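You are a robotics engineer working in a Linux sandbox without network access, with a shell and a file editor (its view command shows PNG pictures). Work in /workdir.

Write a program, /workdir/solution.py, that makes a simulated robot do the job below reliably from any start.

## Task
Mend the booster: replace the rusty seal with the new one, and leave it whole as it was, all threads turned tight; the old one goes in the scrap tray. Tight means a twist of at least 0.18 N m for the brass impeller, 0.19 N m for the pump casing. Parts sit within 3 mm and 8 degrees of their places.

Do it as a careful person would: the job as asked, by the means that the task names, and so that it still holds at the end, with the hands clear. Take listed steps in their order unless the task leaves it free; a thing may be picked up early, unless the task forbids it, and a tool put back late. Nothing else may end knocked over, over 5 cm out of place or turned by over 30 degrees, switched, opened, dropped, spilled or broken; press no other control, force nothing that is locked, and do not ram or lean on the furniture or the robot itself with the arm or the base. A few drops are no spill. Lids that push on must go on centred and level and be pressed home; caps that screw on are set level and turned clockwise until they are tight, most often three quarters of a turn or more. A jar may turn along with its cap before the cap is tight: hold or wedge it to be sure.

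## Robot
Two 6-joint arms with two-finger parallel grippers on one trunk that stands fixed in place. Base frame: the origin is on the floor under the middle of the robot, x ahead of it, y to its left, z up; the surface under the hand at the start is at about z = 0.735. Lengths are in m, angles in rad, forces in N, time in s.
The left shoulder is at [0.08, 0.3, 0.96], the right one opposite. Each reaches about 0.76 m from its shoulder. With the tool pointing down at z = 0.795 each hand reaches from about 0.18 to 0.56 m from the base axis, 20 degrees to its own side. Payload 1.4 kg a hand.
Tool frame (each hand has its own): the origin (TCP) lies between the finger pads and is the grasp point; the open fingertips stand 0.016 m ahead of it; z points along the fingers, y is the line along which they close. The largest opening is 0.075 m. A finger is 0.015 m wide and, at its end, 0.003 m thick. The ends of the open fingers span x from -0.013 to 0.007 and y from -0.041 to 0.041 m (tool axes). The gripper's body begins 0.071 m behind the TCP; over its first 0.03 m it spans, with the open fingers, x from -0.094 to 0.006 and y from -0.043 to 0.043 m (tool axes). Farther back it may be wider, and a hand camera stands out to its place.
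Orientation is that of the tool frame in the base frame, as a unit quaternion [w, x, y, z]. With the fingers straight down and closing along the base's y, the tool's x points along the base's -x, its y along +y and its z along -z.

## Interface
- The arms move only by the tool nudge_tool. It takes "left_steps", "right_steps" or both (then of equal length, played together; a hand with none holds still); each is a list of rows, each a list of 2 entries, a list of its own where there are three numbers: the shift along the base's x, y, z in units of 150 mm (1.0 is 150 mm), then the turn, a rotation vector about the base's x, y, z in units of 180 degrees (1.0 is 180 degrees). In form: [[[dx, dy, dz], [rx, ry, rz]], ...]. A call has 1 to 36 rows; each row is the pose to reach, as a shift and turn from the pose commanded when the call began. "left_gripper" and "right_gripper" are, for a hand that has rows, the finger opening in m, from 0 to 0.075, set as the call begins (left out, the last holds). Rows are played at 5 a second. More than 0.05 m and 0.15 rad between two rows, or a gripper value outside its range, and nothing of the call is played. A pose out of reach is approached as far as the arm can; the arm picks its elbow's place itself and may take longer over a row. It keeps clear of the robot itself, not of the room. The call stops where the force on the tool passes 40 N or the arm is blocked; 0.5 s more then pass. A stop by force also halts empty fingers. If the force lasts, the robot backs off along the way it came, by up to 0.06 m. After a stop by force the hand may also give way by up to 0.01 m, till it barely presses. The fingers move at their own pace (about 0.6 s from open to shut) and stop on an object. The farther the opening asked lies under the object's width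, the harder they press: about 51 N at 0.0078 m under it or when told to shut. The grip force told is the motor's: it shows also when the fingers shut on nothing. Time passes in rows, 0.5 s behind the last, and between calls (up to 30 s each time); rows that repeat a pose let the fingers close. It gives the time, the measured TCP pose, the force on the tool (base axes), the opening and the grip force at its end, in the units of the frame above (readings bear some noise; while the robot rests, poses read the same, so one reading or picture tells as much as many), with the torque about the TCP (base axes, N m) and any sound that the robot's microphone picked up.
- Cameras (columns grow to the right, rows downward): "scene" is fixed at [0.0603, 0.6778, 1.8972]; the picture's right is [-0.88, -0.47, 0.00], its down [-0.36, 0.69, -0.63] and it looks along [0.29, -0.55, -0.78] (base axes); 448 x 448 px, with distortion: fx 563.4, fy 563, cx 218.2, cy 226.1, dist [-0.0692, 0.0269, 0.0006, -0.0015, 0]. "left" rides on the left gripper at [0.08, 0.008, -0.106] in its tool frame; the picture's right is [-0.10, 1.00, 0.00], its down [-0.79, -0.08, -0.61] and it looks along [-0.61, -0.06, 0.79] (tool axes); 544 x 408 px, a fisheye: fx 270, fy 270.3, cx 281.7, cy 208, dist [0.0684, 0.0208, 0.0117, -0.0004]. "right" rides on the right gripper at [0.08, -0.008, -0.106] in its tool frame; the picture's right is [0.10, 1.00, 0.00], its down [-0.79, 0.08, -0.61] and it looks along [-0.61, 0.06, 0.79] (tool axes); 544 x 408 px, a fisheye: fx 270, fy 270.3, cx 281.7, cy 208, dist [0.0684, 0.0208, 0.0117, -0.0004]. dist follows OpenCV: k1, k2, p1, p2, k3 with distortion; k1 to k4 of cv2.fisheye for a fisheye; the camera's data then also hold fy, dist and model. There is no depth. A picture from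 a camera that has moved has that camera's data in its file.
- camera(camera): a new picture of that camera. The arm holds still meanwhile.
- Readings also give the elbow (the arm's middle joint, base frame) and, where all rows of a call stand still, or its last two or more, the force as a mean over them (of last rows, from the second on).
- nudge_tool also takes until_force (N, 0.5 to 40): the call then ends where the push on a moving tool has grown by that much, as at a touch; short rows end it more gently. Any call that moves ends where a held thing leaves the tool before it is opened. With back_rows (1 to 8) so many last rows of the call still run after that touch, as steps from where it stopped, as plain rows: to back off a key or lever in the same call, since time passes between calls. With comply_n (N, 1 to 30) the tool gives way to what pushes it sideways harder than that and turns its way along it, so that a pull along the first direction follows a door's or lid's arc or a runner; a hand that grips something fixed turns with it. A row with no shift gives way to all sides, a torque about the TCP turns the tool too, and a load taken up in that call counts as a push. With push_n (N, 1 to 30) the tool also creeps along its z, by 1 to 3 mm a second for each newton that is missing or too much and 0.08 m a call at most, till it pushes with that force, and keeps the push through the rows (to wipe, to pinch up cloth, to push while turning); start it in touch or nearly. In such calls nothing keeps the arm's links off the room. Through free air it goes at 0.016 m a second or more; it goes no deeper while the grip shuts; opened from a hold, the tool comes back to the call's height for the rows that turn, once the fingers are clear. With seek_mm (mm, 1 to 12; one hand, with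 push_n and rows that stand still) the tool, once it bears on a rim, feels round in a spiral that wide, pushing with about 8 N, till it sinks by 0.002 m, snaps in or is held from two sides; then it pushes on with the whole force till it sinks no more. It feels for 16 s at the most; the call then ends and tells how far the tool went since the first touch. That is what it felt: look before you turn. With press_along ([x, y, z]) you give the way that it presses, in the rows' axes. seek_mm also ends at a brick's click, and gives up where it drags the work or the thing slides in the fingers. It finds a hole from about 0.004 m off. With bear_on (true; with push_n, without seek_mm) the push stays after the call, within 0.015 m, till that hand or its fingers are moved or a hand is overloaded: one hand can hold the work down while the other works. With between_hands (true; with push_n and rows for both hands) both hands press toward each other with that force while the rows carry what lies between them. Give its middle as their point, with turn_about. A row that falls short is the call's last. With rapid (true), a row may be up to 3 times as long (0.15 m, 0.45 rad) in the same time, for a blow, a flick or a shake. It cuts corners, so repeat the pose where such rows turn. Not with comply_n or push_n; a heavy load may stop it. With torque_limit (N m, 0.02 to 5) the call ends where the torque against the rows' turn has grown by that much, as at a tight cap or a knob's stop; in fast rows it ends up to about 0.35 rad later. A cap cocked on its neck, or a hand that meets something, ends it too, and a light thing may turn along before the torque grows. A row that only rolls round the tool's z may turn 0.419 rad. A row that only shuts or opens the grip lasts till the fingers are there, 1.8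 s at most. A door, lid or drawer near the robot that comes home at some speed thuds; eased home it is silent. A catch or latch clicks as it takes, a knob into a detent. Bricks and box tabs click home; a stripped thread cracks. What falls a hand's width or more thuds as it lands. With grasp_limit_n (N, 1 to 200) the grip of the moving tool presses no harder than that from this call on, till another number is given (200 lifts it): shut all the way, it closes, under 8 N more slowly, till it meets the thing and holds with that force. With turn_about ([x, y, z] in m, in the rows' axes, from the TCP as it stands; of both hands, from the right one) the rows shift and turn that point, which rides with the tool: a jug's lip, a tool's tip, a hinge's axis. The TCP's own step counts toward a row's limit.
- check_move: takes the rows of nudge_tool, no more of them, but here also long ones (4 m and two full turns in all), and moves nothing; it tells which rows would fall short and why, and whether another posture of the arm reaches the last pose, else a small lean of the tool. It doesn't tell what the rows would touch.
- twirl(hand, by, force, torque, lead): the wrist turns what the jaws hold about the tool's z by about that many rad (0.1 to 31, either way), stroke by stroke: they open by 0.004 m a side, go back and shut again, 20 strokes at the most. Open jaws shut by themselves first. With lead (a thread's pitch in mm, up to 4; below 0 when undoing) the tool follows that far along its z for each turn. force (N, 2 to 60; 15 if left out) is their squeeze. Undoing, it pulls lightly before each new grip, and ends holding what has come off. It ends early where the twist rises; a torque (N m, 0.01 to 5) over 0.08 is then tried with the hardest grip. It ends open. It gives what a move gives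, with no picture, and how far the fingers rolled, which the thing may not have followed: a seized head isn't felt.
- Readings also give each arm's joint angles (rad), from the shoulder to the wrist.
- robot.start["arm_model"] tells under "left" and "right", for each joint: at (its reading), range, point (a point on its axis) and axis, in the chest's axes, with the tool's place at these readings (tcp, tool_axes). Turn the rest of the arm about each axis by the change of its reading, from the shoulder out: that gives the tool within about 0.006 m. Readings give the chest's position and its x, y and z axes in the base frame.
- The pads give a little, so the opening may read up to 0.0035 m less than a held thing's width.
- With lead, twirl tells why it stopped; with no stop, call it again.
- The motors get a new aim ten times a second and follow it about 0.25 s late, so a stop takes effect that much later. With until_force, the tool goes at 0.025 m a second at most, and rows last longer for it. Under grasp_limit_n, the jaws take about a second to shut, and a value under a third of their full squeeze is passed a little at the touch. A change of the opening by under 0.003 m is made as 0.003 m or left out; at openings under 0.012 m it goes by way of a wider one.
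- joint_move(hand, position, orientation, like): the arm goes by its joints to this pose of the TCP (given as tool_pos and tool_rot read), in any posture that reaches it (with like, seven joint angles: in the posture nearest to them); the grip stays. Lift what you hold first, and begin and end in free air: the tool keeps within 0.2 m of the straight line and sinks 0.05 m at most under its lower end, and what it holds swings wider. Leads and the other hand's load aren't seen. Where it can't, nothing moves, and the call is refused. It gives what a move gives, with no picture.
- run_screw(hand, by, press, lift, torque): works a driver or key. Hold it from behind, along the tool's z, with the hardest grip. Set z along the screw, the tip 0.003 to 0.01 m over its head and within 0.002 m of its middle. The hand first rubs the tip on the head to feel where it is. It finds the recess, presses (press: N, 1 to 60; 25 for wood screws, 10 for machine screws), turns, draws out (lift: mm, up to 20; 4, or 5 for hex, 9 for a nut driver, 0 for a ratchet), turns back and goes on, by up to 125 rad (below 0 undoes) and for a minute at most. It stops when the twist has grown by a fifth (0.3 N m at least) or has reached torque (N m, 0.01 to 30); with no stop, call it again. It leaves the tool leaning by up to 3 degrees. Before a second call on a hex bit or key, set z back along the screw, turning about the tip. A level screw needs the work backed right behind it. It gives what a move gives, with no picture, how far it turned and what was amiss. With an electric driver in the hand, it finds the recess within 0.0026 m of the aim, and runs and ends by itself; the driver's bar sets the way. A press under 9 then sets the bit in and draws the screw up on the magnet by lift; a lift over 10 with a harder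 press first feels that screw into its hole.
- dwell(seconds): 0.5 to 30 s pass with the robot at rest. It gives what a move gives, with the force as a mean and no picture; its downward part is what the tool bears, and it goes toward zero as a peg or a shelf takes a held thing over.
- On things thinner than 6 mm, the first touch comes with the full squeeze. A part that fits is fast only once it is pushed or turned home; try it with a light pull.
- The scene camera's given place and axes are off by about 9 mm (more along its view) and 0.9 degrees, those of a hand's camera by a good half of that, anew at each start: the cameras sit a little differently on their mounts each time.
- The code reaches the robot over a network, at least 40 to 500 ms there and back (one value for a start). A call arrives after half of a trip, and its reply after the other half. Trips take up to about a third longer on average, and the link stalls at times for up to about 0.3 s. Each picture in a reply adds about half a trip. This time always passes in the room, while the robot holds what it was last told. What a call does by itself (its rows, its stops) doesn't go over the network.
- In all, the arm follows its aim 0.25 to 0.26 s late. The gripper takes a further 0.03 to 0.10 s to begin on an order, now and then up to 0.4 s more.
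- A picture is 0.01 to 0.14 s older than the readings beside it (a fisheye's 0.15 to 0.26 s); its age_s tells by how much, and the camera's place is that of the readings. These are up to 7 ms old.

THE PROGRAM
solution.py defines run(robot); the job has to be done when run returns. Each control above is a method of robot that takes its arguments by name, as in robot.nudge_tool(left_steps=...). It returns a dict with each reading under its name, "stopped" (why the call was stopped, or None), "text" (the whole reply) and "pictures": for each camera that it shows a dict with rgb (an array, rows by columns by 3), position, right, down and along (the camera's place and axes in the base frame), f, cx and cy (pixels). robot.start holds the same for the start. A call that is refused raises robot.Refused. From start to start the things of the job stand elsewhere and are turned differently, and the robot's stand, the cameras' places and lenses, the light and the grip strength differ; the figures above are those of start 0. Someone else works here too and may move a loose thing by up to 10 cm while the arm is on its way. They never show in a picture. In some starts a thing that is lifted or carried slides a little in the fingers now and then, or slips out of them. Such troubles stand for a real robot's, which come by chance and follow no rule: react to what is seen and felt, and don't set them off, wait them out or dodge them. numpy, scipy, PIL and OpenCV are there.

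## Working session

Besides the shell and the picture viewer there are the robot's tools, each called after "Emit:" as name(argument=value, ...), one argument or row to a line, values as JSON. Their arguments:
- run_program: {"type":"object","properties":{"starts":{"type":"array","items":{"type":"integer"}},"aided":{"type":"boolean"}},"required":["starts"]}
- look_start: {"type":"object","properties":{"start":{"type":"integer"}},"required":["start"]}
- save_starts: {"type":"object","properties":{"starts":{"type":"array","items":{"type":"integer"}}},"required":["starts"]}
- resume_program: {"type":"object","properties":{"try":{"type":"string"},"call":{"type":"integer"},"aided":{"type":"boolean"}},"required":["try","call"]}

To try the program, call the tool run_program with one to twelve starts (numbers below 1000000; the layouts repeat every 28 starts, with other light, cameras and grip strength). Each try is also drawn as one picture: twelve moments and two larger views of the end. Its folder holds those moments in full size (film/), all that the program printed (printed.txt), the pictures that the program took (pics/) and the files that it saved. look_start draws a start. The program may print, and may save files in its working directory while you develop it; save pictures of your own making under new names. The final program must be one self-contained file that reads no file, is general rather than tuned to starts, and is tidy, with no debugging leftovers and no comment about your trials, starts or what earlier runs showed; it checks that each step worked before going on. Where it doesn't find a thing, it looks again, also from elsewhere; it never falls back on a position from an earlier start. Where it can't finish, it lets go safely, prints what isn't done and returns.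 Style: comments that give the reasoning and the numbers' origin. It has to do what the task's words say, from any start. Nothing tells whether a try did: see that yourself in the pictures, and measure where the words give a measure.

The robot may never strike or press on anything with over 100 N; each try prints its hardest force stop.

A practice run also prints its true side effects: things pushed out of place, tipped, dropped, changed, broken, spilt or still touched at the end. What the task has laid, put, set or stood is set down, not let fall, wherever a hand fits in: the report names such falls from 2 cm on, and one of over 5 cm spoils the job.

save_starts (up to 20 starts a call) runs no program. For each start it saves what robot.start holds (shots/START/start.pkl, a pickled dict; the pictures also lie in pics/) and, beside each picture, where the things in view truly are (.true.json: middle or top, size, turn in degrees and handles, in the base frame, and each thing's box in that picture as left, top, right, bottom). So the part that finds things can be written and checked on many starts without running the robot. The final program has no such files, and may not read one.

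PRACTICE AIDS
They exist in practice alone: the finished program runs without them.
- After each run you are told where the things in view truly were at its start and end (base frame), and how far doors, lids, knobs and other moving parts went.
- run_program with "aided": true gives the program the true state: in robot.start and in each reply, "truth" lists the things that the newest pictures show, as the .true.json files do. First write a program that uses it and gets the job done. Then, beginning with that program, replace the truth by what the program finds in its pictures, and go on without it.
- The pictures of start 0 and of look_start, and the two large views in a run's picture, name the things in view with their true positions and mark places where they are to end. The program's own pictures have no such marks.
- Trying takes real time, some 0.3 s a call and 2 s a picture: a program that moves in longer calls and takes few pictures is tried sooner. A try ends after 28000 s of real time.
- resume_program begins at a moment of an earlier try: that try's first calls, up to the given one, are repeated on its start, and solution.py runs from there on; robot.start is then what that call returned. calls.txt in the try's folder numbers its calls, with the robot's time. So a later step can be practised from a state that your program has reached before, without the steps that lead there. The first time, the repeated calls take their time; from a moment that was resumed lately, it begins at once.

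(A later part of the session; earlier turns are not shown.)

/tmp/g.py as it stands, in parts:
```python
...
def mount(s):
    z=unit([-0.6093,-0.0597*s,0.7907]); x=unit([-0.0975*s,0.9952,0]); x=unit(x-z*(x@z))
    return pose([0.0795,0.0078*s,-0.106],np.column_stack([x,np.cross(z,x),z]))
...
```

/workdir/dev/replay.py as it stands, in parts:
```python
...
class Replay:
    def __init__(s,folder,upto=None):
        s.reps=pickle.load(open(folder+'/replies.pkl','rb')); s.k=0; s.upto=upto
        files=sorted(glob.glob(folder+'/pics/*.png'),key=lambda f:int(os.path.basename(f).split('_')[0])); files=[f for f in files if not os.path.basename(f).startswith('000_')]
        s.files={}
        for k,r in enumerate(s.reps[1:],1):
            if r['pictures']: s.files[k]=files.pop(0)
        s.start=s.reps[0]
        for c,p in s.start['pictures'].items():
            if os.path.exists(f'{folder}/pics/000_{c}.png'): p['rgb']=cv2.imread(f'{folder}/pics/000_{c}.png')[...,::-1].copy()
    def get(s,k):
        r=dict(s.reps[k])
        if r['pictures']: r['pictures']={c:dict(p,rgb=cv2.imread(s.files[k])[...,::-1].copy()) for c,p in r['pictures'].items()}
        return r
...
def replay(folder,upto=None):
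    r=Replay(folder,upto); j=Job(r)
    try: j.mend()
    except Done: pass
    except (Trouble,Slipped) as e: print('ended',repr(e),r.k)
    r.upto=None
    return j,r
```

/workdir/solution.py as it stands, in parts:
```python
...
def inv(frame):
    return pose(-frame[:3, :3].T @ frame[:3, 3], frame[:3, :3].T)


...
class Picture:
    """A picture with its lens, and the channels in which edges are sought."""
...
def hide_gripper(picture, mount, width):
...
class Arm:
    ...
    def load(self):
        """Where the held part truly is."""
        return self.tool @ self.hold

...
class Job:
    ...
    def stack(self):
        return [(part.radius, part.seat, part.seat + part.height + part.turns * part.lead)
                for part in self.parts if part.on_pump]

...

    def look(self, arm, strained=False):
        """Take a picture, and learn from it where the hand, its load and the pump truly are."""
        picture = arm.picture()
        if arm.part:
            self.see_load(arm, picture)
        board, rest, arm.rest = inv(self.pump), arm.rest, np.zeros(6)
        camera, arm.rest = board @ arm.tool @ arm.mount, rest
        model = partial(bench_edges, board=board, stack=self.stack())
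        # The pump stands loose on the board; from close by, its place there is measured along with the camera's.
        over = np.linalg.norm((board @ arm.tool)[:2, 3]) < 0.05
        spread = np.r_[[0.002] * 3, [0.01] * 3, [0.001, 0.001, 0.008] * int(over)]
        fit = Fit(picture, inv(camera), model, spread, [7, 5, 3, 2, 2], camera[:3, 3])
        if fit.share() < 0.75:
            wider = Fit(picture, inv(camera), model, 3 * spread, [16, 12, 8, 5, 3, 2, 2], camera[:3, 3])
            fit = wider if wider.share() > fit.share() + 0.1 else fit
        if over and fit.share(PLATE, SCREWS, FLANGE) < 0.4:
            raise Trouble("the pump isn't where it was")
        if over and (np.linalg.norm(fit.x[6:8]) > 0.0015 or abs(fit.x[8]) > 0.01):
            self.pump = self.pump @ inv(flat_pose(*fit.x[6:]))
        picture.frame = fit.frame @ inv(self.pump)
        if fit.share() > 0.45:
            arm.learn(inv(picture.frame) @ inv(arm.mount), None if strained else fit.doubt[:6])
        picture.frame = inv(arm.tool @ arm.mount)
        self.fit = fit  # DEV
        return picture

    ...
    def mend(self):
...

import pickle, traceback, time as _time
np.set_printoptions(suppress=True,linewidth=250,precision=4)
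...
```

Emit:
run_program(
  starts=[7,8,9,10,11,12,13,14,15,16,17,18],
  aided=true,
)

```text
start 7: the program ran to its end; ended at 1325 s after 599 calls; force stops 0; side effects: none; picture: runs/024_start7/film.png
truly, at the start (base frame, m): new seal middle [0.463, 0.154, 0.757], turned -101.0 degrees; white diffuser middle [0.432, 0.0, 0.863], turned -90.0 degrees; brass impeller middle [0.432, 0.0, 0.866], turned -90.0 degrees; pump casing middle [0.432, 0.0, 0.876], turned -90.0 degrees; scrap tray top [0.502, -0.255, 0.751], turned -90.0 degrees; scrap tray middle [0.502, -0.255, 0.759], turned -90.0 degrees; booster pump body middle [0.439, 0.0, 0.808], turned -90.0 degrees; seal repair kit board middle [0.432, 0.0, 0.757], turned -90.0 degrees
truly, at the end (base frame, m): new seal middle [0.433, 0.0, 0.849], turned -119.0 degrees; white diffuser middle [0.433, 0.0, 0.863], turned -90.0 degrees; brass impeller middle [0.432, 0.0, 0.866], turned -77.0 degrees; pump casing middle [0.432, 0.0, 0.876], turned -50.0 degrees; rusty seal middle [0.504, -0.253, 0.761], turned -124.0 degrees; scrap tray top [0.502, -0.255, 0.751], turned -90.0 degrees; scrap tray middle [0.502, -0.255, 0.759], turned -90.0 degrees; booster pump body middle [0.439, 0.0, 0.808], turned -90.0 degrees; seal repair kit board middle [0.432, 0.0, 0.757], turned -90.0 degrees
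 288  634.3       BLOCKED at 0.858 depth 0.9977 [0.9 -1.2 858.0]
 435  983.7       TIGHT True 0.7
 593 1314.3       TIGHT True 0.62
 599 1325.2 TRUTH casing [0.0 0.0 876.0] t0 y-50.0 | diffuser [1.0 0.0 863.0] t0 y-90.0 | impeller [0.0 0.0 866.0] t0 y-77.0 | rusty seal [72.0 -253.0 761.0] t0 y-124.0 | new seal [1.0 0.0 849.0] t0 y-119.0
calls 599 pics 77 t 1325.2 cpu 16

start 8: the program ran to its end; ended at 1171 s after 593 calls; force stops 0; side effects: none; picture: runs/024_start8/film.png
truly, at the start (base frame, m): new seal middle [0.27, 0.033, 0.757], turned -125.0 degrees; pump casing middle [0.332, -0.1, 0.876], turned -90.0 degrees; scrap tray top [0.402, -0.355, 0.751], turned -90.0 degrees; scrap tray middle [0.402, -0.355, 0.759], turned -90.0 degrees; booster pump body middle [0.339, -0.1, 0.808], turned -90.0 degrees; seal repair kit board middle [0.332, -0.1, 0.757], turned -90.0 degrees; seal repair leaflet middle [0.677, -0.123, 0.868], turned -80.0 degrees
truly, at the end (base frame, m): new seal middle [0.332, -0.1, 0.849], turned -131.0 degrees; white diffuser middle [0.332, -0.1, 0.863], turned -78.0 degrees; brass impeller middle [0.332, -0.1, 0.866], turned -50.0 degrees; pump casing middle [0.332, -0.1, 0.876], turned -56.0 degrees; rusty seal middle [0.403, -0.356, 0.761], turned -132.0 degrees; scrap tray top [0.402, -0.355, 0.751], turned -90.0 degrees; scrap tray middle [0.402, -0.355, 0.759], turned -90.0 degrees; booster pump body middle [0.339, -0.1, 0.808], turned -90.0 degrees; seal repair kit board middle [0.332, -0.1, 0.757], turned -90.0 degrees
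 402  826.0       TIGHT False 0.02
 420  857.6       TIGHT False 0.06
 425  863.8       TIGHT True 0.56
 587 1161.9       TIGHT True 0.68
 593 1170.6 TRUTH casing [0.0 0.0 876.0] t0 y-56.0 | diffuser [0.0 0.0 863.0] t0 y-78.0 | impeller [0.0 0.0 866.0] t0 y-50.0 | rusty seal [71.0 -256.0 761.0] t0 y-132.0 | new seal [0.0 0.0 849.0] t0 y-131.0
calls 593 pics 78 t 1170.6 cpu 17

start 9: the program ran to its end; ended at 560 s after 294 calls; force stops 0; side effects: bp seal is still touched; picture: runs/024_start9/film.png
truly, at the start (base frame, m): new seal middle [0.339, 0.241, 0.757], turned -37.0 degrees; pump casing middle [0.482, 0.05, 0.876], turned -90.0 degrees; scrap tray top [0.552, -0.205, 0.751], turned -90.0 degrees; scrap tray middle [0.552, -0.205, 0.759], turned -90.0 degrees; booster pump body middle [0.489, 0.05, 0.808], turned -90.0 degrees; seal repair kit board middle [0.482, 0.05, 0.757], turned -90.0 degrees; seal repair leaflet middle [0.787, 0.171, 0.868], turned -91.0 degrees
truly, at the end (base frame, m): new seal middle [0.483, 0.05, 0.849], turned -56.0 degrees; white diffuser middle [0.464, 0.31, 0.771], turned -58.0 degrees; brass impeller middle [0.388, 0.37, 0.754], turned -12.0 degrees; pump casing middle [0.524, 0.21, 0.783], turned -42.0 degrees; rusty seal middle [0.555, -0.2, 0.761], turned -120.0 degrees; scrap tray top [0.552, -0.205, 0.751], turned -90.0 degrees; booster pump body middle [0.489, 0.05, 0.808], turned -90.0 degrees; seal repair kit board middle [0.482, 0.05, 0.757], turned -90.0 degrees; scrap tray middle [0.552, -0.205, 0.759], turned -90.0 degrees; seal repair leaflet middle [0.787, 0.171, 0.868], turned -91.0 degrees
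Not done: the new seal doesn't go home
 294  559.6 TRUTH casing [42.0 160.0 783.0] t0 y-42.0 | diffuser [-18.0 260.0 771.0] t0 y-58.0 | impeller [-94.0 320.0 754.0] t0 y-12.0 | rusty seal [73.0 -250.0 761.0] t0 y-120.0 | new seal [1.0 0.0 849.0] t1 y-56.0
calls 294 pics 41 t 559.6 cpu 9

start 10: the program ran to its end; ended at 1221 s after 589 calls; force stops 0; side effects: none; picture: runs/024_start10/film.png
truly, at the start (base frame, m): new seal middle [0.299, 0.125, 0.757], turned 78.0 degrees; pump casing middle [0.432, -0.1, 0.876], turned -90.0 degrees; scrap tray top [0.502, -0.355, 0.751], turned -90.0 degrees; scrap tray middle [0.502, -0.355, 0.759], turned -90.0 degrees; booster pump body middle [0.439, -0.1, 0.808], turned -90.0 degrees; seal repair kit board middle [0.432, -0.1, 0.757], turned -90.0 degrees; seal repair leaflet middle [0.791, -0.187, 0.868], turned -88.0 degrees
truly, at the end (base frame, m): new seal middle [0.432, -0.1, 0.849], turned 68.0 degrees; white diffuser middle [0.432, -0.101, 0.863], turned -90.0 degrees; pump casing middle [0.432, -0.1, 0.876], turned -62.0 degrees; rusty seal middle [0.509, -0.358, 0.761], turned -126.0 degrees; scrap tray top [0.502, -0.355, 0.751], turned -90.0 degrees; scrap tray middle [0.502, -0.355, 0.759], turned -90.0 degrees; booster pump body middle [0.439, -0.1, 0.808], turned -90.0 degrees; seal repair kit board middle [0.432, -0.1, 0.757], turned -90.0 degrees
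 324  650.9       BLOCKED at 0.87 depth 1.0046 [-0.9 -1.3 870.0]
 423  898.6       TIGHT True 0.46
 563 1149.8       TIGHT False 0.03
 583 1211.2       TIGHT True 0.71
 589 1221.3 TRUTH casing [0.0 0.0 876.0] t0 y-62.0 | diffuser [0.0 -1.0 863.0] t0 y-90.0 | impeller [0.0 0.0 866.0] t0 y-89.0 | rusty seal [77.0 -258.0 761.0] t0 y-126.0 | new seal [0.0 0.0 849.0] t0 y68.0
calls 589 pics 76 t 1221.3 cpu 17

start 11: the program ran to its end; ended at 1224 s after 633 calls; force stops 0; side effects: none; picture: runs/024_start11/film.png
truly, at the start (base frame, m): new seal middle [0.293, 0.047, 0.757], turned -14.0 degrees; brass impeller middle [0.432, -0.05, 0.866], turned -90.0 degrees; pump casing middle [0.432, -0.05, 0.876], turned -90.0 degrees; scrap tray top [0.502, -0.305, 0.751], turned -90.0 degrees; scrap tray middle [0.502, -0.305, 0.759], turned -90.0 degrees; booster pump body middle [0.439, -0.05, 0.808], turned -90.0 degrees; seal repair kit board middle [0.432, -0.05, 0.757], turned -90.0 degrees
truly, at the end (base frame, m): new seal middle [0.432, -0.05, 0.849], turned -11.0 degrees; white diffuser middle [0.433, -0.05, 0.863], turned -91.0 degrees; brass impeller middle [0.432, -0.05, 0.866], turned -83.0 degrees; pump casing middle [0.432, -0.05, 0.876], turned -55.0 degrees; rusty seal middle [0.506, -0.306, 0.761], turned -125.0 degrees; scrap tray top [0.502, -0.305, 0.751], turned -90.0 degrees; scrap tray middle [0.502, -0.305, 0.759], turned -90.0 degrees; booster pump body middle [0.439, -0.05, 0.808], turned -90.0 degrees; seal repair kit board middle [0.432, -0.05, 0.757], turned -90.0 degrees
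 341  653.7       BLOCKED at 0.87 depth 1.0258 [4.2 -0.6 870.0]
 362  674.1       BLOCKED at 0.87 depth 1.005 [-0.2 -1.3 870.0]
 457  909.8       TIGHT False 0.19
 470  931.7       TIGHT True 0.78
 627 1214.3       TIGHT True 0.69
 633 1223.5 TRUTH casing [0.0 0.0 876.0] t0 y-55.0 | diffuser [1.0 0.0 863.0] t0 y-91.0 | impeller [0.0 0.0 866.0] t0 y-83.0 | rusty seal [74.0 -256.0 761.0] t0 y-125.0 | new seal [0.0 0.0 849.0] t0 y-11.0
calls 633 pics 79 t 1223.5 cpu 16

start 12: the program ran to its end; ended at 463 s after 210 calls; force stops 0; side effects: none; picture: runs/024_start12/film.png
truly, at the start (base frame, m): new seal middle [0.352, 0.26, 0.757], turned -166.0 degrees; pump casing middle [0.482, 0.1, 0.876], turned -90.0 degrees; scrap tray top [0.552, -0.155, 0.751], turned -90.0 degrees; booster pump body middle [0.489, 0.1, 0.808], turned -90.0 degrees; scrap tray middle [0.552, -0.155, 0.759], turned -90.0 degrees; seal repair kit board middle [0.482, 0.1, 0.757], turned -90.0 degrees
truly, at the end (base frame, m): new seal middle [0.352, 0.26, 0.757], turned -166.0 degrees; white diffuser middle [0.466, 0.359, 0.771], turned -56.0 degrees; brass impeller middle [0.384, 0.42, 0.754], turned -11.0 degrees; pump casing middle [0.524, 0.26, 0.783], turned -35.0 degrees; rusty seal middle [0.482, 0.1, 0.849], turned -90.0 degrees; booster pump body middle [0.489, 0.1, 0.808], turned -90.0 degrees; seal repair kit board middle [0.482, 0.1, 0.757], turned -90.0 degrees; scrap tray middle [0.552, -0.155, 0.759], turned -90.0 degrees; seal repair leaflet middle [0.812, 0.105, 0.868], turned -103.0 degrees
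Not done: the pump isn't where it was
 210  463.1 TRUTH casing [42.0 160.0 783.0] t0 y-35.0 | diffuser [-16.0 259.0 771.0] t0 y-56.0 | impeller [-98.0 320.0 754.0] t0 y-11.0 | rusty seal [0.0 0.0 849.0] t0 y-90.0 | new seal [-130.0 160.0 757.0] t0 y-166.0
calls 210 pics 30 t 463.1 cpu 7

start 13: the program ran to its end; ended at 637 s after 290 calls; force stops 0; side effects: bp seal is still touched; picture: runs/024_start13/film.png
truly, at the start (base frame, m): new seal middle [0.285, 0.133, 0.757], turned -79.0 degrees; pump casing middle [0.432, 0.0, 0.876], turned -90.0 degrees; scrap tray top [0.502, -0.255, 0.751], turned -90.0 degrees; scrap tray middle [0.502, -0.255, 0.759], turned -90.0 degrees; booster pump body middle [0.439, 0.0, 0.808], turned -90.0 degrees; seal repair kit board middle [0.432, 0.0, 0.757], turned -90.0 degrees; seal repair leaflet middle [0.772, -0.087, 0.868], turned -88.0 degrees
truly, at the end (base frame, m): new seal middle [0.433, 0.0, 0.849], turned -83.0 degrees; white diffuser middle [0.353, -0.279, 0.771], turned -129.0 degrees; brass impeller middle [0.492, -0.119, 0.754], turned -18.0 degrees; pump casing middle [0.374, -0.159, 0.783], turned -65.0 degrees; rusty seal middle [0.505, -0.254, 0.761], turned -128.0 degrees; scrap tray top [0.502, -0.255, 0.751], turned -90.0 degrees; booster pump body middle [0.439, 0.0, 0.808], turned -90.0 degrees; seal repair kit board middle [0.432, 0.0, 0.757], turned -90.0 degrees; scrap tray middle [0.502, -0.255, 0.759], turned -90.0 degrees; seal repair leaflet middle [0.772, -0.087, 0.868], turned -88.0 degrees
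Not done: the new seal doesn't go home
 290  636.1 TRUTH casing [-58.0 -159.0 783.0] t0 y-65.0 | diffuser [-79.0 -279.0 771.0] t0 y-129.0 | impeller [60.0 -119.0 754.0] t0 y-18.0 | rusty seal [73.0 -254.0 761.0] t0 y-128.0 | new seal [1.0 0.0 849.0] t1 y-83.0
calls 290 pics 40 t 636.1 cpu 9

start 14: the program ran to its end; ended at 1205 s after 567 calls; force stops 0; side effects: none; picture: runs/024_start14/film.png
truly, at the start (base frame, m): new seal middle [0.347, 0.164, 0.757], turned -87.0 degrees; pump casing middle [0.382, -0.05, 0.876], turned -90.0 degrees; scrap tray top [0.452, -0.305, 0.751], turned -90.0 degrees; scrap tray middle [0.452, -0.305, 0.759], turned -90.0 degrees; booster pump body middle [0.389, -0.05, 0.808], turned -90.0 degrees; seal repair kit board middle [0.382, -0.05, 0.757], turned -90.0 degrees; seal repair leaflet middle [0.76, -0.045, 0.868], turned -110.0 degrees
truly, at the end (base frame, m): new seal middle [0.382, -0.05, 0.849], turned -122.0 degrees; white diffuser middle [0.382, -0.05, 0.863], turned -77.0 degrees; brass impeller middle [0.382, -0.05, 0.866], turned -86.0 degrees; pump casing middle [0.382, -0.05, 0.876], turned -54.0 degrees; rusty seal middle [0.456, -0.305, 0.761], turned -127.0 degrees; scrap tray top [0.452, -0.305, 0.751], turned -90.0 degrees; scrap tray middle [0.452, -0.305, 0.759], turned -90.0 degrees; booster pump body middle [0.389, -0.05, 0.808], turned -90.0 degrees; seal repair kit board middle [0.382, -0.05, 0.757], turned -90.0 degrees
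 397  882.0       TIGHT True 0.56
 561 1194.8       TIGHT True 0.63
 567 1204.8 TRUTH casing [0.0 0.0 876.0] t0 y-54.0 | diffuser [0.0 0.0 863.0] t0 y-77.0 | impeller [0.0 0.0 866.0] t0 y-86.0 | rusty seal [74.0 -255.0 761.0] t0 y-127.0 | new seal [0.0 0.0 849.0] t0 y-122.0
calls 567 pics 76 t 1204.8 cpu 16

start 15: the program ran to its end; ended at 187 s after 83 calls; force stops 0; side effects: bp casing is still touched; picture: runs/024_start15/film.png
truly, at the start (base frame, m): new seal middle [0.484, 0.262, 0.757], turned 22.0 degrees; pump casing middle [0.482, 0.05, 0.876], turned -90.0 degrees; scrap tray top [0.552, -0.205, 0.751], turned -90.0 degrees; scrap tray middle [0.552, -0.205, 0.759], turned -90.0 degrees; booster pump body middle [0.489, 0.05, 0.808], turned -90.0 degrees; seal repair kit board middle [0.482, 0.05, 0.757], turned -90.0 degrees
truly, at the end (base frame, m): new seal middle [0.484, 0.262, 0.757], turned 22.0 degrees; white diffuser middle [0.482, 0.05, 0.863], turned -90.0 degrees; pump casing middle [0.585, 0.189, 0.802], turned -42.0 degrees; scrap tray top [0.552, -0.205, 0.751], turned -90.0 degrees; booster pump body middle [0.489, 0.05, 0.808], turned -90.0 degrees; seal repair kit board middle [0.482, 0.05, 0.757], turned -90.0 degrees; seal repair leaflet middle [0.862, 0.017, 0.868], turned -101.0 degrees; scrap tray middle [0.552, -0.205, 0.759], turned -90.0 degrees
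Not done: something is in the way under the casing
  83  187.1 TRUTH casing [103.0 139.0 802.0] t0 y-42.0 | diffuser [0.0 0.0 863.0] t0 y-90.0 | new seal [2.0 212.0 757.0] t0 y22.0
calls 83 pics 15 t 187.1 cpu 4

start 16: the program ran to its end; ended at 683 s after 291 calls; force stops 0; side effects: none; picture: runs/024_start16/film.png
truly, at the start (base frame, m): new seal middle [0.362, 0.213, 0.757], turned 86.0 degrees; brass impeller middle [0.382, 0.05, 0.866], turned -90.0 degrees; pump casing middle [0.382, 0.05, 0.876], turned -90.0 degrees; scrap tray top [0.452, -0.205, 0.751], turned -90.0 degrees; scrap tray middle [0.452, -0.205, 0.759], turned -90.0 degrees; booster pump body middle [0.389, 0.05, 0.808], turned -90.0 degrees; seal repair kit board middle [0.382, 0.05, 0.757], turned -90.0 degrees; seal repair leaflet middle [0.759, 0.127, 0.868], turned -77.0 degrees
truly, at the end (base frame, m): new seal middle [0.362, 0.213, 0.757], turned 86.0 degrees; white diffuser middle [0.424, 0.291, 0.771], turned -55.0 degrees; brass impeller middle [0.327, 0.308, 0.754], turned -17.0 degrees; pump casing middle [0.482, 0.188, 0.783], turned -44.0 degrees; rusty seal middle [0.458, -0.202, 0.761], turned -123.0 degrees; scrap tray top [0.452, -0.205, 0.751], turned -90.0 degrees; booster pump body middle [0.389, 0.05, 0.808], turned -90.0 degrees; seal repair kit board middle [0.382, 0.05, 0.757], turned -90.0 degrees; scrap tray middle [0.452, -0.205, 0.759], turned -90.0 degrees; seal repair leaflet middle [0.759, 0.127, 0.868], turned -77.0 degrees
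Not done: the new seal can't be gripped
 291  682.1 TRUTH casing [100.0 138.0 783.0] t0 y-44.0 | diffuser [42.0 241.0 771.0] t0 y-55.0 | impeller [-55.0 258.0 754.0] t0 y-17.0 | rusty seal [76.0 -252.0 761.0] t0 y-123.0 | new seal [-20.0 163.0 757.0] t0 y86.0
calls 291 pics 53 t 682.1 cpu 19

start 17: the program ran to its end; ended at 1281 s after 578 calls; force stops 0; side effects: none; picture: runs/024_start17/film.png
truly, at the start (base frame, m): new seal middle [0.374, 0.175, 0.757], turned 66.0 degrees; white diffuser middle [0.382, 0.05, 0.863], turned -90.0 degrees; brass impeller middle [0.382, 0.05, 0.866], turned -90.0 degrees; pump casing middle [0.382, 0.05, 0.876], turned -90.0 degrees; scrap tray top [0.452, -0.205, 0.751], turned -90.0 degrees; scrap tray middle [0.452, -0.205, 0.759], turned -90.0 degrees; booster pump body middle [0.389, 0.05, 0.808], turned -90.0 degrees; seal repair kit board middle [0.382, 0.05, 0.757], turned -90.0 degrees; seal repair leaflet middle [0.712, 0.067, 0.868], turned -77.0 degrees
truly, at the end (base frame, m): white diffuser middle [0.383, 0.05, 0.863], turned -90.0 degrees; brass impeller middle [0.382, 0.05, 0.866], turned -83.0 degrees; pump casing middle [0.382, 0.05, 0.876], turned -66.0 degrees; rusty seal middle [0.46, -0.201, 0.761], turned -122.0 degrees; scrap tray top [0.452, -0.205, 0.751], turned -90.0 degrees; scrap tray middle [0.452, -0.205, 0.759], turned -90.0 degrees; booster pump body middle [0.389, 0.05, 0.808], turned -90.0 degrees; seal repair kit board middle [0.382, 0.05, 0.757], turned -90.0 degrees
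 217  531.8         STOP stopped in row 18 (right hand): the held thing left the tool; the commanded pose is now the measured one
 217  531.8 SLIP rusty seal at [0.0 -1.5 876.2]
 217  531.8 TRUTH casing [101.0 139.0 783.0] t0 y-43.0 | diffuser [1.0 220.0 771.0] t0 y-58.0 | impeller [95.0 282.0 754.0] t0 y-31.0 | rusty seal [0.0 0.0 849.0] t0 y-88.0 | new seal [-8.0 125.0 757.0] t0 y66.0
 221  538.2 TRUTH casing [101.0 139.0 783.0] t0 y-43.0 | diffuser [1.0 220.0 771.0] t0 y-58.0 | impeller [95.0 282.0 754.0] t0 y-31.0 | rusty seal [0.0 0.0 849.0] t0 y-88.0 | new seal [-8.0 125.0 757.0] t0 y66.0
 403  930.1       TIGHT True 0.52
 474 1038.6         STOP stopped in row 7 (left hand): the held thing left the tool; the commanded pose is now the measured one
 474 1038.6 SLIP casing at [100.8 139.9 831.4]
 474 1038.6 TRUTH casing [104.0 145.0 783.0] t0 y-46.0 | diffuser [1.0 0.0 863.0] t0 y-90.0 | impeller [0.0 0.0 866.0] t0 y-83.0 | rusty seal [78.0 -251.0 761.0] t0 y-122.0 | new seal [1.0 0.0 849.0] t0 y39.0
 478 1045.1 TRUTH casing [104.0 145.0 783.0] t0 y-46.0 | diffuser [1.0 0.0 863.0] t0 y-90.0 | impeller [0.0 0.0 866.0] t0 y-83.0 | rusty seal [78.0 -251.0 761.0] t0 y-122.0 | new seal [1.0 0.0 849.0] t0 y39.0
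 572 1270.5       TIGHT True 0.64
 578 1281.0 TRUTH casing [0.0 0.0 876.0] t0 y-66.0 | diffuser [1.0 0.0 863.0] t0 y-90.0 | impeller [0.0 0.0 866.0] t0 y-83.0 | rusty seal [78.0 -251.0 761.0] t0 y-122.0 | new seal [1.0 -1.0 849.0] t0 y39.0
calls 578 pics 80 t 1281.0 cpu 18

start 18: the program ran to its end; ended at 865 s after 384 calls; force stops 0; side effects: bp impeller is still touched; picture: runs/024_start18/film.png
truly, at the start (base frame, m): new seal middle [0.269, 0.076, 0.757], turned -30.0 degrees; brass impeller middle [0.382, 0.05, 0.866], turned -90.0 degrees; pump casing middle [0.382, 0.05, 0.876], turned -90.0 degrees; scrap tray top [0.452, -0.205, 0.751], turned -90.0 degrees; scrap tray middle [0.452, -0.205, 0.759], turned -90.0 degrees; booster pump body middle [0.389, 0.05, 0.808], turned -90.0 degrees; seal repair kit board middle [0.382, 0.05, 0.757], turned -90.0 degrees; seal repair leaflet middle [0.746, 0.02, 0.868], turned -91.0 degrees
truly, at the end (base frame, m): new seal middle [0.355, 0.046, 0.849], turned 77.0 degrees; white diffuser middle [0.362, 0.31, 0.771], turned -50.0 degrees; brass impeller middle [0.355, 0.046, 0.87], turned -149.0 degrees; pump casing middle [0.423, 0.21, 0.783], turned -44.0 degrees; rusty seal middle [0.455, -0.199, 0.761], turned -122.0 degrees; scrap tray top [0.452, -0.205, 0.751], turned -90.0 degrees; booster pump body middle [0.355, 0.053, 0.808], turned -3.0 degrees; seal repair kit board middle [0.382, 0.05, 0.757], turned -90.0 degrees; scrap tray middle [0.452, -0.205, 0.759], turned -90.0 degrees; seal repair leaflet middle [0.746, 0.02, 0.868], turned -91.0 degrees
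Not done: the pump isn't where it was
 361  809.7           STOP stopped in row 11 (left hand): the held thing left the tool; the commanded pose is now the measured one
 361  809.7 SLIP impeller at [24.0 -22.7 874.9]
 361  809.7 TRUTH casing [41.0 160.0 783.0] t0 y-44.0 | diffuser [-20.0 260.0 771.0] t0 y-50.0 | impeller [0.0 0.0 870.0] t0 y-132.0 | rusty seal [73.0 -249.0 761.0] t0 y-122.0 | new seal [0.0 0.0 849.0] t0 y-10.0
 366  820.8 TRUTH casing [41.0 160.0 783.0] t0 y-44.0 | diffuser [-20.0 260.0 771.0] t0 y-50.0 | impeller [0.0 0.0 870.0] t0 y-132.0 | rusty seal [73.0 -249.0 761.0] t0 y-122.0 | new seal [0.0 0.0 849.0] t0 y-10.0
 384  864.6 TRUTH casing [41.0 160.0 783.0] t0 y-44.0 | diffuser [-20.0 260.0 771.0] t0 y-50.0 | impeller [-27.0 -4.0 870.0] t0 y-149.0 | rusty seal [73.0 -249.0 761.0] t0 y-122.0 | new seal [-27.0 -4.0 849.0] t0 y77.0
calls 384 pics 50 t 864.6 cpu 10
```

```bash
cd /workdir/runs; for s in 9 13; do echo == $s; tail -12 024_start$s/log.txt | cut -c1-250| grep -v 'TRUTH\|END'; done; echo == 12; tail -9 024_start12/log.txt | cut -c1-250; echo == 15; tail -8 024_start15/log.txt | cut -c1-250; echo == 16; grep -A26 '== pick new' 024_start16/log.txt | cut -c1-220; head -4 024_start16/log.txt
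```

```text
== 9
 253  516.0       look l [-1.9 4.9 899.2] y-31 sh 0.88/298 sur [-0.1 1.5 -0.2] [0.3 0.5 -0.2] pump [0.0 0.0] [-0.0] | LOAD [-2.0 5.0 882.3] [0.5 -0.8] sh 0.61 c 0.96 hold [5.4 -0.0 22.2] err [0.1 -0.2 0.3] ttilt 1 tyaw -56.0
 256  525.3       settle 3 [-0.2 0.7 -0.5] [-0.0 0.1 0.1]
 258  527.2       lower True to 876.0 lag [-0.8] [0.3 -0.1 4.2] [-0.5 0.5 0.8]
 259  527.2       look l [-1.6 -1.0 893.2] y-32 sh 0.86/295 sur [-1.0 -1.7 -0.5] [-0.0 -0.0 -0.3] pump [0.0 0.0] [-0.0] | LOAD [-1.1 -1.6 876.1] [-0.8 -0.1] sh 0.67 c 0.98 hold [5.1 -0.1 22.7] err [-0.2 -0.6 0.1] ttilt 0 tyaw -56.0
 276  544.0       lower True to 866.0 lag [1.8] [0.5 -0.5 7.5] [0.5 -0.5 7.5] [0.3 0.9 7.2] [-0.3 -0.0 7.1] [-0.3 -0.5 5.9] [-0.0 -0.0 5.9] [-0.1 0.2 4.2] [-0.7 0.2 2.6] [-0.8 0.3 0.8]
 277  544.9       lower True to 864.0 lag [1.4] [1.3 -0.4 -0.5]
 278  544.9       look l [1.3 0.6 880.6] y-32 sh 0.84/283 sur [0.4 0.4 -0.1] [-0.0 0.1 0.1] pump [0.0 0.0] [-0.0] | LOAD [1.5 0.2 863.6] [0.6 -0.2] sh 0.70 c 0.97 hold [5.2 -0.1 22.5] err [0.6 -0.8 0.6] ttilt 1 tyaw -56.0
 285  551.9       lower True to 854.0 lag [-0.2] [1.1 0.1 9.1] [-1.4 1.2 4.3] [-0.3 0.2 4.0] [-0.1 0.1 3.2] [0.3 -0.1 2.7] [-0.1 -0.6 1.5] [0.1 -0.4 0.0]
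 293  559.6       lower False to 835.0 lag [8.6] [0.1 -0.8 18.0] [0.7 0.5 15.7] [-0.0 -0.5 12.2] [0.2 -0.3 9.5] [0.3 -0.6 6.6] [0.1 -0.3 4.0] [1.1 0.5 3.6] [0.4 -1.2 3.9]
 294  559.6       look l [0.7 0.0 856.7] y-32 sh 0.84/227 sur [0.8 0.7 0.8] [0.1 0.2 0.1] pump [0.0 0.0] [-0.0] | LOAD [-7.7 6.0 844.9] [0.6 -0.1] sh 0.40 c 0.50 hold [12.6 0.8 12.8] err [-8.6 6.0 5.9] ttilt 1 tyaw -56.0
== 13
 252  585.0       look l [-0.0 -2.0 900.8] y-37 sh 0.88/327 sur [1.2 -3.8 -1.5] [0.0 -0.2 0.5] pump [0.5 -0.2] [0.2] | LOAD [0.4 -2.3 884.7] [-0.1 -0.8] sh 0.60 c 0.95 hold [3.7 -0.1 22.1] err [0.3 -0.4 0.7] ttilt 0 tyaw -82.0
 255  595.6       settle 3 [1.2 1.2 -0.0] [0.1 0.1 0.1]
 258  599.4       lower False to 876.0 lag [2.5] [-0.6 0.1 3.1] [0.1 -0.7 2.5] [0.5 -0.3 2.2]
 259  599.4       look l [-1.1 -1.7 893.9] y-38 sh 0.88/325 sur [-1.7 -1.8 -0.4] [0.1 -0.1 -0.1] pump [0.5 -0.2] [0.2] | LOAD [-0.6 -2.2 877.8] [-0.5 0.0] sh 0.66 c 0.97 hold [3.7 -0.0 22.0] err [0.3 -0.2 0.8] ttilt 1 tyaw -83.0
 268  610.9       lower True to 866.0 lag [-0.0] [-0.6 -1.2 11.5] [-0.8 0.9 9.9] [0.8 0.0 10.1] [0.5 -0.6 9.8] [-0.4 0.6 6.6] [0.1 0.4 5.7] [0.4 -0.1 4.5] [0.9 -0.1 1.8] [-0.6 0.8 -0.7]
 269  612.1       lower True to 864.0 lag [1.4] [-1.3 -0.8 0.7]
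 270  612.1       look l [0.4 0.7 881.1] y-38 sh 0.87/325 sur [1.5 1.2 0.4] [-0.1 0.0 0.2] pump [0.5 -0.2] [0.2] | LOAD [1.0 -0.2 864.8] [-0.2 0.0] sh 0.66 c 0.95 hold [3.4 -0.2 22.4] err [0.9 -1.2 -0.2] ttilt 1 tyaw -83.0
 282  627.5       lower True to 854.0 lag [3.4] [-0.3 0.1 7.5] [-0.4 0.1 6.3] [0.5 -0.6 6.2] [0.5 -0.5 6.2] [0.3 -0.1 5.5] [0.2 0.4 3.1] [0.5 -0.1 2.5] [0.4 -0.5 1.1] [0.3 -0.5 0.9]
 289  636.1       lower False to 835.0 lag [8.9] [-0.2 -0.4 16.9] [0.1 -0.2 13.7] [-0.4 -0.2 10.7] [-0.2 -0.1 7.8] [0.1 0.1 4.5] [0.7 -0.6 4.6] [0.9 -0.4 4.4]
 290  636.1       look l [0.8 -0.3 856.2] y-38 sh 0.88/277 sur [-0.0 -0.5 0.5] [0.1 0.3 0.2] pump [0.5 -0.2] [0.2] | LOAD [-7.7 6.2 845.7] [1.2 -0.6] sh 0.42 c 0.48 hold [11.9 -0.1 12.6] err [-8.5 6.1 6.7] ttilt 1 tyaw -83.0
== 12
 192  432.0     == lift_out left
 194  437.0       look l [-4.5 -0.2 887.2] y-26 sh 0.81/270 sur [-1.1 0.7 -0.7] [-0.2 0.2 -0.3] pump [-0.3 0.5] [0.6] | LOAD [-3.5 -0.7 880.7] [3.4 -2.3] sh 0.71 c 0.79 hold [-0.2 0.1 13.3] err [-1.1 1.0 0.7] ttilt 1 tyaw -57.0
 194  437.0     spot [-100.0 320.0 761.0] [21.2]
 194  437.0     == put_down left  
 197  443.4       look l [-101.7 318.2 782.2] y21 sh 0.77/127 sur [1.7 -0.1 -0.9] [-0.8 -0.5 0.1] pump [-0.3 0.5] [0.6] | LOAD [-96.3 320.1 774.2] [-1.7 0.1] sh 0.73 c 0.88 hold [-3.0 0.0 16.8] err [2.5 2.1 -1.8] ttilt 3 tyaw -10.0
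 204  450.4       lower False to 750.4 lag [3.7] [1.1 0.1 17.5] [0.6 -0.4 13.4] [-1.9 -1.2 6.7] [-1.3 -0.2 2.3] [0.5 0.6 2.2] [2.8 1.7 1.6] [3.7 2.1 1.5]
 206  453.6   == take_off rusty seal
 210  463.1 TRUTH casing [42.0 160.0 783.0] t0 y-35.0 | diffuser [-16.0 259.0 771.0] t0 y-56.0 | impeller [-98.0 320.0 754.0] t0 y-11.0 | rusty seal [0.0 0.0 849.0] t0 y-90.0 | new seal [-130.0 160.0 757.0] t0 y-166.0
 210  463.1 END
== 15
  76  174.3     == lift_out left
  78  179.9       look l [-3.8 -0.5 957.9] y-32 sh 0.90/233 sur [-0.6 -1.0 -1.6] [-0.1 0.1 -0.5] pump [0.0 0.0] [-0.0] | LOAD [-4.0 -1.3 891.2] [1.3 -0.2] sh 0.81 c 0.92 hold [26.0 -0.7 67.5] err [0.8 -0.4 1.2] ttilt 2 tyaw -61.0
  78  179.9     spot [100.0 140.0 815.0] [-12.3]
  78  179.9     == put_down left  
  81  185.0       look l [94.8 142.1 847.7] y-12 sh 0.83/142 sur [-1.1 1.9 3.5] [-0.4 -0.2 0.4] pump [0.0 0.0] [-0.0] | LOAD [95.9 141.4 781.0] [0.7 0.0] sh 0.86 c 0.96 hold [26.2 -0.7 67.5] err [0.4 1.4 2.0] ttilt 1 tyaw -42.0
  83  187.1       lower False to 745.0 lag [-1.5] [-6.7 2.1 24.3] [2.6 0.2 23.8]
  83  187.1 TRUTH casing [103.0 139.0 802.0] t0 y-42.0 | diffuser [0.0 0.0 863.0] t0 y-90.0 | new seal [2.0 212.0 757.0] t0 y22.0
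  83  187.1 END
== 16
 238  579.8     == pick new seal
 238  579.8       plan_pick left [-15.3 27.0]
 242  588.4       look l [-19.8 166.2 908.9] y-15 sh 0.77/358 sur [-1.0 1.7 1.6] [0.1 0.3 0.1] pump [0.0 0.0] [-0.0]
 242  588.4       standing new seal False 
 242  588.4       == search new seal 
 245  593.0         look l [-68.0 196.6 959.1] y-11 sh 0.83/423 sur [0.8 -2.1 -0.9] [-0.0 -0.3 -0.2] pump [0.0 0.0] [-0.0]
 245  593.0         standing new seal True sh 0.41 c 0.49 [-19.8 163.5 747.0] [-0.0] err [0.2 0.5 -0.0] ttilt 0 tyaw 86.0
 245  593.0       plan_pick left [-15.3 27.0]
 247  596.2       look l [-18.6 166.4 907.7] y-15 sh 0.78/357 sur [-0.9 2.1 0.7] [0.0 0.2 0.2] pump [0.0 0.0] [-0.0]
 247  596.2       standing new seal False 
 247  596.2       == search new seal 
 250  600.9         look l [-68.2 196.4 960.1] y-11 sh 0.83/425 sur [1.1 -2.0 -0.6] [0.0 -0.2 -0.2] pump [0.0 0.0] [-0.0]
 250  600.9         standing new seal True sh 0.42 c 0.52 [-20.3 163.7 747.7] [-0.0] err [-0.3 0.7 0.7] ttilt 0 tyaw 86.0
 250  600.9       plan_pick left [-15.3 27.0]
 252  604.1       look l [-20.3 167.0 906.6] y-15 sh 0.77/358 sur [-1.0 2.0 0.6] [0.1 0.2 0.2] pump [0.0 0.0] [-0.0]
 252  604.1       standing new seal False 
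 252  604.1       == search new seal 
 255  608.9         look l [-69.7 197.6 959.1] y-11 sh 0.83/425 sur [0.9 -2.2 -0.6] [-0.1 -0.2 -0.2] pump [0.0 0.0] [-0.0]
 255  608.9         standing new seal False 
 258  615.4         look r [-70.6 -202.3 960.0] y29 sh 0.90/371 sur [0.5 -1.1 0.8] [-0.3 -0.1 -0.6] pump [0.0 0.0] [-0.0]
 258  615.4         standing new seal True sh 0.63 c 0.50 [-20.9 161.3 748.4] [-0.0] err [-0.9 -1.7 1.4] ttilt 0 tyaw 86.0
 258  615.4       plan_pick left [-15.8 27.0]
 261  622.5       look l [-20.7 164.4 908.3] y-16 sh 0.77/357 sur [-0.9 2.2 0.5] [-0.0 0.3 0.2] pump [0.0 0.0] [-0.0]
 261  622.5       standing new seal False 
 261  622.5       == search new seal 
 264  627.0         look l [-69.2 197.4 960.4] y-11 sh 0.84/425 sur [0.7 -2.1 -0.5] [-0.1 -0.3 -0.2] pump [0.0 0.0] [-0.0]
 264  627.0         standing new seal False 
   2    3.3 bearings left shift [-395.3 -48.6 1.3] off [-0.1 -0.3 -0.3 -2.6 0.0 1.4] wood [4.9349 0.4968 0.1702] [0.382, 0.05, 0.757]
   2    3.3 standing new seal True sh 0.46 c 0.52 [-20.3 164.3 747.2] [-0.0] err [-0.3 1.3 0.2] ttilt 0 tyaw 86.0
   5   10.7 bearings right shift [-395.2 -52.5 0.6] off [-0.1 -0.3 -0.3 -2.6 0.1 1.1] wood [4.952  0.5221 0.1822] [0.382, 0.05, 0.757]
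   5   10.7 tray True [ 0.074 -0.256  0.747] [0.452, -0.205, 0.759]
```

```bash
cd /workdir/runs; grep -A80 '== put_on impeller' 024_start18/log.txt | cut -c1-250
```

```text
 295  675.6   == put_on impeller
 295  675.6     == pick impeller
 295  675.6       plan_pick left [2.0 27.0]
 298  682.0       look l [63.7 338.5 910.4] y2 sh 0.87/106 sur [-2.6 -1.4 2.2] [-1.0 -0.8 -0.5] pump [-0.2 0.2] [0.6]
 298  682.0       standing impeller True sh 0.80 c 1.00 [63.8 340.8 746.8] [-0.0] err [0.8 0.8 -0.2] ttilt 0 tyaw -23.0
 300  684.8       look l [69.8 343.2 788.6] y2 sh 0.84/68 sur [2.6 -0.7 0.1] [0.1 0.5 0.4] pump [-0.2 0.2] [0.6]
 300  684.8       standing impeller True sh 0.78 c 0.96 [65.1 340.5 746.4] [-0.0] err [2.1 0.5 -0.6] ttilt 0 tyaw -23.0
 302  692.1       settle 2 [0.5 1.1 -0.8] [0.1 -0.1 -0.1]
 306  697.3       lower True to 765.8 lag [3.0] [0.7 -0.5 21.1] [1.1 -0.5 15.2] [0.3 0.5 7.8] [0.2 -0.2 0.7]
 307  699.9       grip True w 0.0507 pads-place [0.4 -0.3 14.5]
 307  699.9     == insert left
 310  707.3       look l [-1.5 4.1 896.4] y-39 sh 0.87/275 sur [-0.1 1.8 -1.8] [0.9 0.4 0.0] pump [-0.2 0.2] [0.6] | LOAD [-2.5 5.2 882.1] [3.5 -3.9] sh 0.62 c 0.78 hold [5.6 0.1 19.2] err [0.9 -0.3 0.1] ttilt 1 tyaw -64.0
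 313  718.1       settle 3 [-0.3 -0.6 0.1] [0.1 0.0 0.1]
 316  722.0       lower True to 876.0 lag [-0.5] [0.3 -0.3 4.2] [0.7 0.0 2.1] [-0.6 -0.2 0.1]
 317  722.0       look l [-1.3 -0.1 890.1] y-39 sh 0.84/269 sur [-0.6 -0.2 -0.3] [0.2 -0.1 -0.1] pump [-0.2 0.2] [0.6] | LOAD [-0.1 -1.1 875.2] [-1.5 0.7] sh 0.60 c 0.75 hold [4.5 0.1 20.5] err [1.7 -1.1 -0.8] ttilt 4 tyaw -64.0
 329  738.6       lower True to 866.0 lag [2.7] [-0.6 0.2 3.3] [-0.5 0.0 3.3] [0.6 -0.3 2.6] [0.7 -0.3 2.7] [0.7 -0.2 2.7] [0.8 -0.7 2.6] [0.9 -0.8 1.6] [0.9 -0.7 1.3] [0.8 -0.7 0.4]
 332  742.5       lower False to 858.8 lag [8.2] [1.1 -0.5 5.5] [1.9 -0.6 4.5] [2.0 -0.6 4.3]
 333  742.5       look l [0.7 -0.2 878.6] y-39 sh 0.83/266 sur [-0.2 -0.8 0.7] [0.1 -0.0 -0.0] pump [-0.2 0.2] [0.6] | LOAD [0.6 -0.2 864.6] [-2.0 1.2] sh 0.63 c 0.65 hold [5.3 0.2 19.0] err [0.3 -0.0 0.6] ttilt 4 tyaw -64.0
 333  742.5     == screw_on left
 334  747.4       swing [-65.3] made [-65.3] lag [0.1] T 0.04 F [-5.2, 1.8, 1.5] w 0.0507 err [-1.7 -0.2 -0.4] ttilt 3 tyaw -129.0
 335  749.8       free True [7.7]
 341  757.8       lower False to 856.3 lag [6.5] [0.8 0.6 14.9] [1.9 0.1 14.7] [2.3 0.1 12.4] [2.4 0.0 9.2] [3.1 -0.5 8.2] [2.9 -0.9 7.8]
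 342  763.5       swing [131.9] made [131.4] lag [-0.6] T -0.06 F [-3.4, 4.5, 3.1] w 0.0507 err [-0.4 -0.0 0.7] ttilt 3 tyaw 3.0
 343  771.1       swing [-131.3] made [-130.5] lag [0.2] T 0.05 F [-2.4, 0.3, 2.2] w 0.0507 err [-1.2 -0.3 0.0] ttilt 3 tyaw -128.0
 344  773.6       free True [8.1]
 351  782.9       lower False to 857.1 lag [8.8] [0.1 -0.1 14.9] [1.5 -0.8 15.0] [1.6 -0.7 12.1] [2.1 -0.6 9.2] [1.9 -1.0 7.2] [2.7 -1.3 6.7] [2.8 -1.3 6.6]
 352  788.4       swing [131.1] made [130.6] lag [-0.7] T -0.03 F [-0.3, -0.4, 4.6] w 0.0507 err [0.9 1.6 0.7] ttilt 3 tyaw 3.0
 353  795.9       swing [-131.2] made [-130.2] lag [0.4] T 0.09 F [-4.2, 0.5, 1.8] w 0.0507 err [-1.2 -0.5 -0.6] ttilt 3 tyaw -127.0
 354  798.5       free True [7.9]
 360  806.2       lower False to 856.3 lag [5.7] [0.5 -0.1 14.8] [1.3 -0.7 13.5] [1.2 -0.7 11.7] [1.6 -0.6 8.4] [1.8 -1.1 7.0] [2.0 -1.2 6.8]
 361  809.7           STOP stopped in row 11 (left hand): the held thing left the tool; the commanded pose is now the measured one
 361  809.7 SLIP impeller at [24.0 -22.7 874.9]
 361  809.7 TRUTH casing [41.0 160.0 783.0] t0 y-44.0 | diffuser [-20.0 260.0 771.0] t0 y-50.0 | impeller [0.0 0.0 870.0] t0 y-132.0 | rusty seal [73.0 -249.0 761.0] t0 y-122.0 | new seal [0.0 0.0 849.0] t0 y-10.0
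 363  813.6   == search impeller  
 366  820.8     look r [-70.3 -198.9 959.4] y29 sh 0.91/389 sur [-0.4 1.5 0.3] [-0.2 -0.1 -0.2] pump [-0.2 0.2] [0.6]
 366  820.8     on_pump impeller sh 0.90 c 0.82 [0.3 1.4 862.4] [0.9 -0.0] err [0.4 1.4 -0.6] ttilt 0 tyaw -132.0
 366  820.8 TRUTH casing [41.0 160.0 783.0] t0 y-44.0 | diffuser [-20.0 260.0 771.0] t0 y-50.0 | impeller [0.0 0.0 870.0] t0 y-132.0 | rusty seal [73.0 -249.0 761.0] t0 y-122.0 | new seal [0.0 0.0 849.0] t0 y-10.0
 366  820.8   == put_on impeller
 369  829.7     look l [0.8 3.0 907.7] y-104 sh 0.89/259 sur [1.8 0.5 0.4] [0.0 -0.1 0.1] pump [-0.2 0.2] [0.6]
 369  829.7     on_pump impeller sh 0.75 c 0.92 [-0.3 -1.0 863.2] [-0.1 -0.1] err [-0.3 -1.0 0.2] ttilt 0 tyaw -132.0
 371  837.0     settle 2 [0.0 0.4 1.5] [-0.1 -0.0 -0.1]
 376  843.6     lower True to 876.1 lag [0.4] [0.7 -0.6 30.5] [0.2 -0.7 22.5] [-0.6 0.0 13.7] [-0.8 -0.1 5.7] [-0.4 -0.7 0.3]
 377  846.1     grip True w 0.0511 pads-place [0.5 -0.6 7.1]
 378  851.8     swing [131.9] made [127.9] lag [-4.0] T -0.3 F [-2.2, 2.4, 2.0] w 0.0503 err [14.0 6.7 -0.2] ttilt 0 tyaw -38.0
 380  855.6     free False [0.6]
 384  864.6 TRUTH casing [41.0 160.0 783.0] t0 y-44.0 | diffuser [-20.0 260.0 771.0] t0 y-50.0 | impeller [-27.0 -4.0 870.0] t0 y-149.0 | rusty seal [73.0 -249.0 761.0] t0 y-122.0 | new seal [-27.0 -4.0 849.0] t0 y77.0
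 384  864.6 END
```

```bash
cd /workdir/dev; cat >> replay.py <<'E'
def logpics(folder):
    """(call, arm, Picture-data, truth) of every picture of a run"""
    r=Replay(folder); return r
def old_job(folder,upto):
    """replay with the run's own code; returns (namespace, job, replay)"""
    ns={}; src=open(folder+'/solution.py').read().split('import pickle, traceback')[0]; exec(compile(src,folder,'exec'),ns)
    r=Replay(folder,upto); j=ns['Job'](r)
    try: j.mend()
    except Done: pass
    except Exception as e: print('ended',repr(e),r.k)
    return ns,j,r
def harvest(folder):
    """every look of a run: picture data, camera pose in the world, hand state, truth"""
    ns={}; src=open(folder+'/solution.py').read().split('import pickle, traceback')[0]; exec(compile(src,folder,'exec'),ns)
    r=Replay(folder); out=[]; J=ns['Job']; look=J.look; T={}
    def spy(j,arm,*a,**k):
        rec=dict(k=r.k+1,arm=arm.name,side=arm.side,mount=arm.mount.copy(),wood=arm.wood.copy(),width=arm.width,before=arm.tool,hold0=arm.hold.copy(),part=arm.part and arm.part.name,stack=j.stack(),folder=folder,strained=bool(a and a[0] or k.get('strained')))
        try: p=look(j,arm,*a,**k); rec['ok']=True; return p
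        finally:
            for q in r.reps[max(0,r.k-3):r.k+1]:
                for t in q.get('truth') or []:
                    if 'centre' in t: T[t['name']]=t
            if r.k in r.files:
                rec.update(tool=arm.tool,hold=arm.hold.copy(),pump=j.pump.copy(),truth=dict(T),file=r.files[r.k],data=r.reps[r.k]['pictures'][arm.name]); out.append(rec)
    J.look=spy
    for t in r.reps[0].get('truth') or []:
        if 'centre' in t: T[t['name']]=t
    try: J(r).mend()
    except Done: pass
    except Exception as e: pass
    return out
def pic_of(rec):
    p=Picture(dict(rec['data'],rgb=cv2.imread(rec['file'])[...,::-1].copy())); p.tones-=rec['wood']; hide_gripper(p,rec['mount'],rec['width']); p.frame=inv(rec['tool']@rec['mount']); return p
TN={'casing':'pump casing','diffuser':'white diffuser','impeller':'brass impeller','rusty seal':'rusty seal','new seal':'new seal'}
def true_centre(rec,name):
    T=rec['truth']; return np.array(T[TN[name]]['centre'])-np.r_[T['seal repair kit board']['centre'][:2],0]
def looks(pattern='0*'):
    out=[]
    for f in sorted(glob.glob(f'/workdir/runs/{pattern}')):
        if not os.path.exists(f+'/replies.pkl'): continue
        if not os.path.exists(f+'/looks.pkl'): pickle.dump(harvest(f),open(f+'/looks.pkl','wb'))
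        out+=pickle.load(open(f+'/looks.pkl','rb'))
    return out
E
cat > /tmp/h.py <<'E'
exec(open('/workdir/dev/env.py').read()); exec(open('/workdir/dev/replay.py').read())
print(len(looks(sys.argv[1])))
E
time (python /tmp/h.py '023_*' & python /tmp/h.py '024_start[789]' ; wait; python /tmp/h.py '024_start1[0-4]' & python /tmp/h.py '024_start1[5-8]'; wait)
```

```text
187
308
189
291
real	1m59.800s
user	3m21.065s
sys	0m2.701s
```

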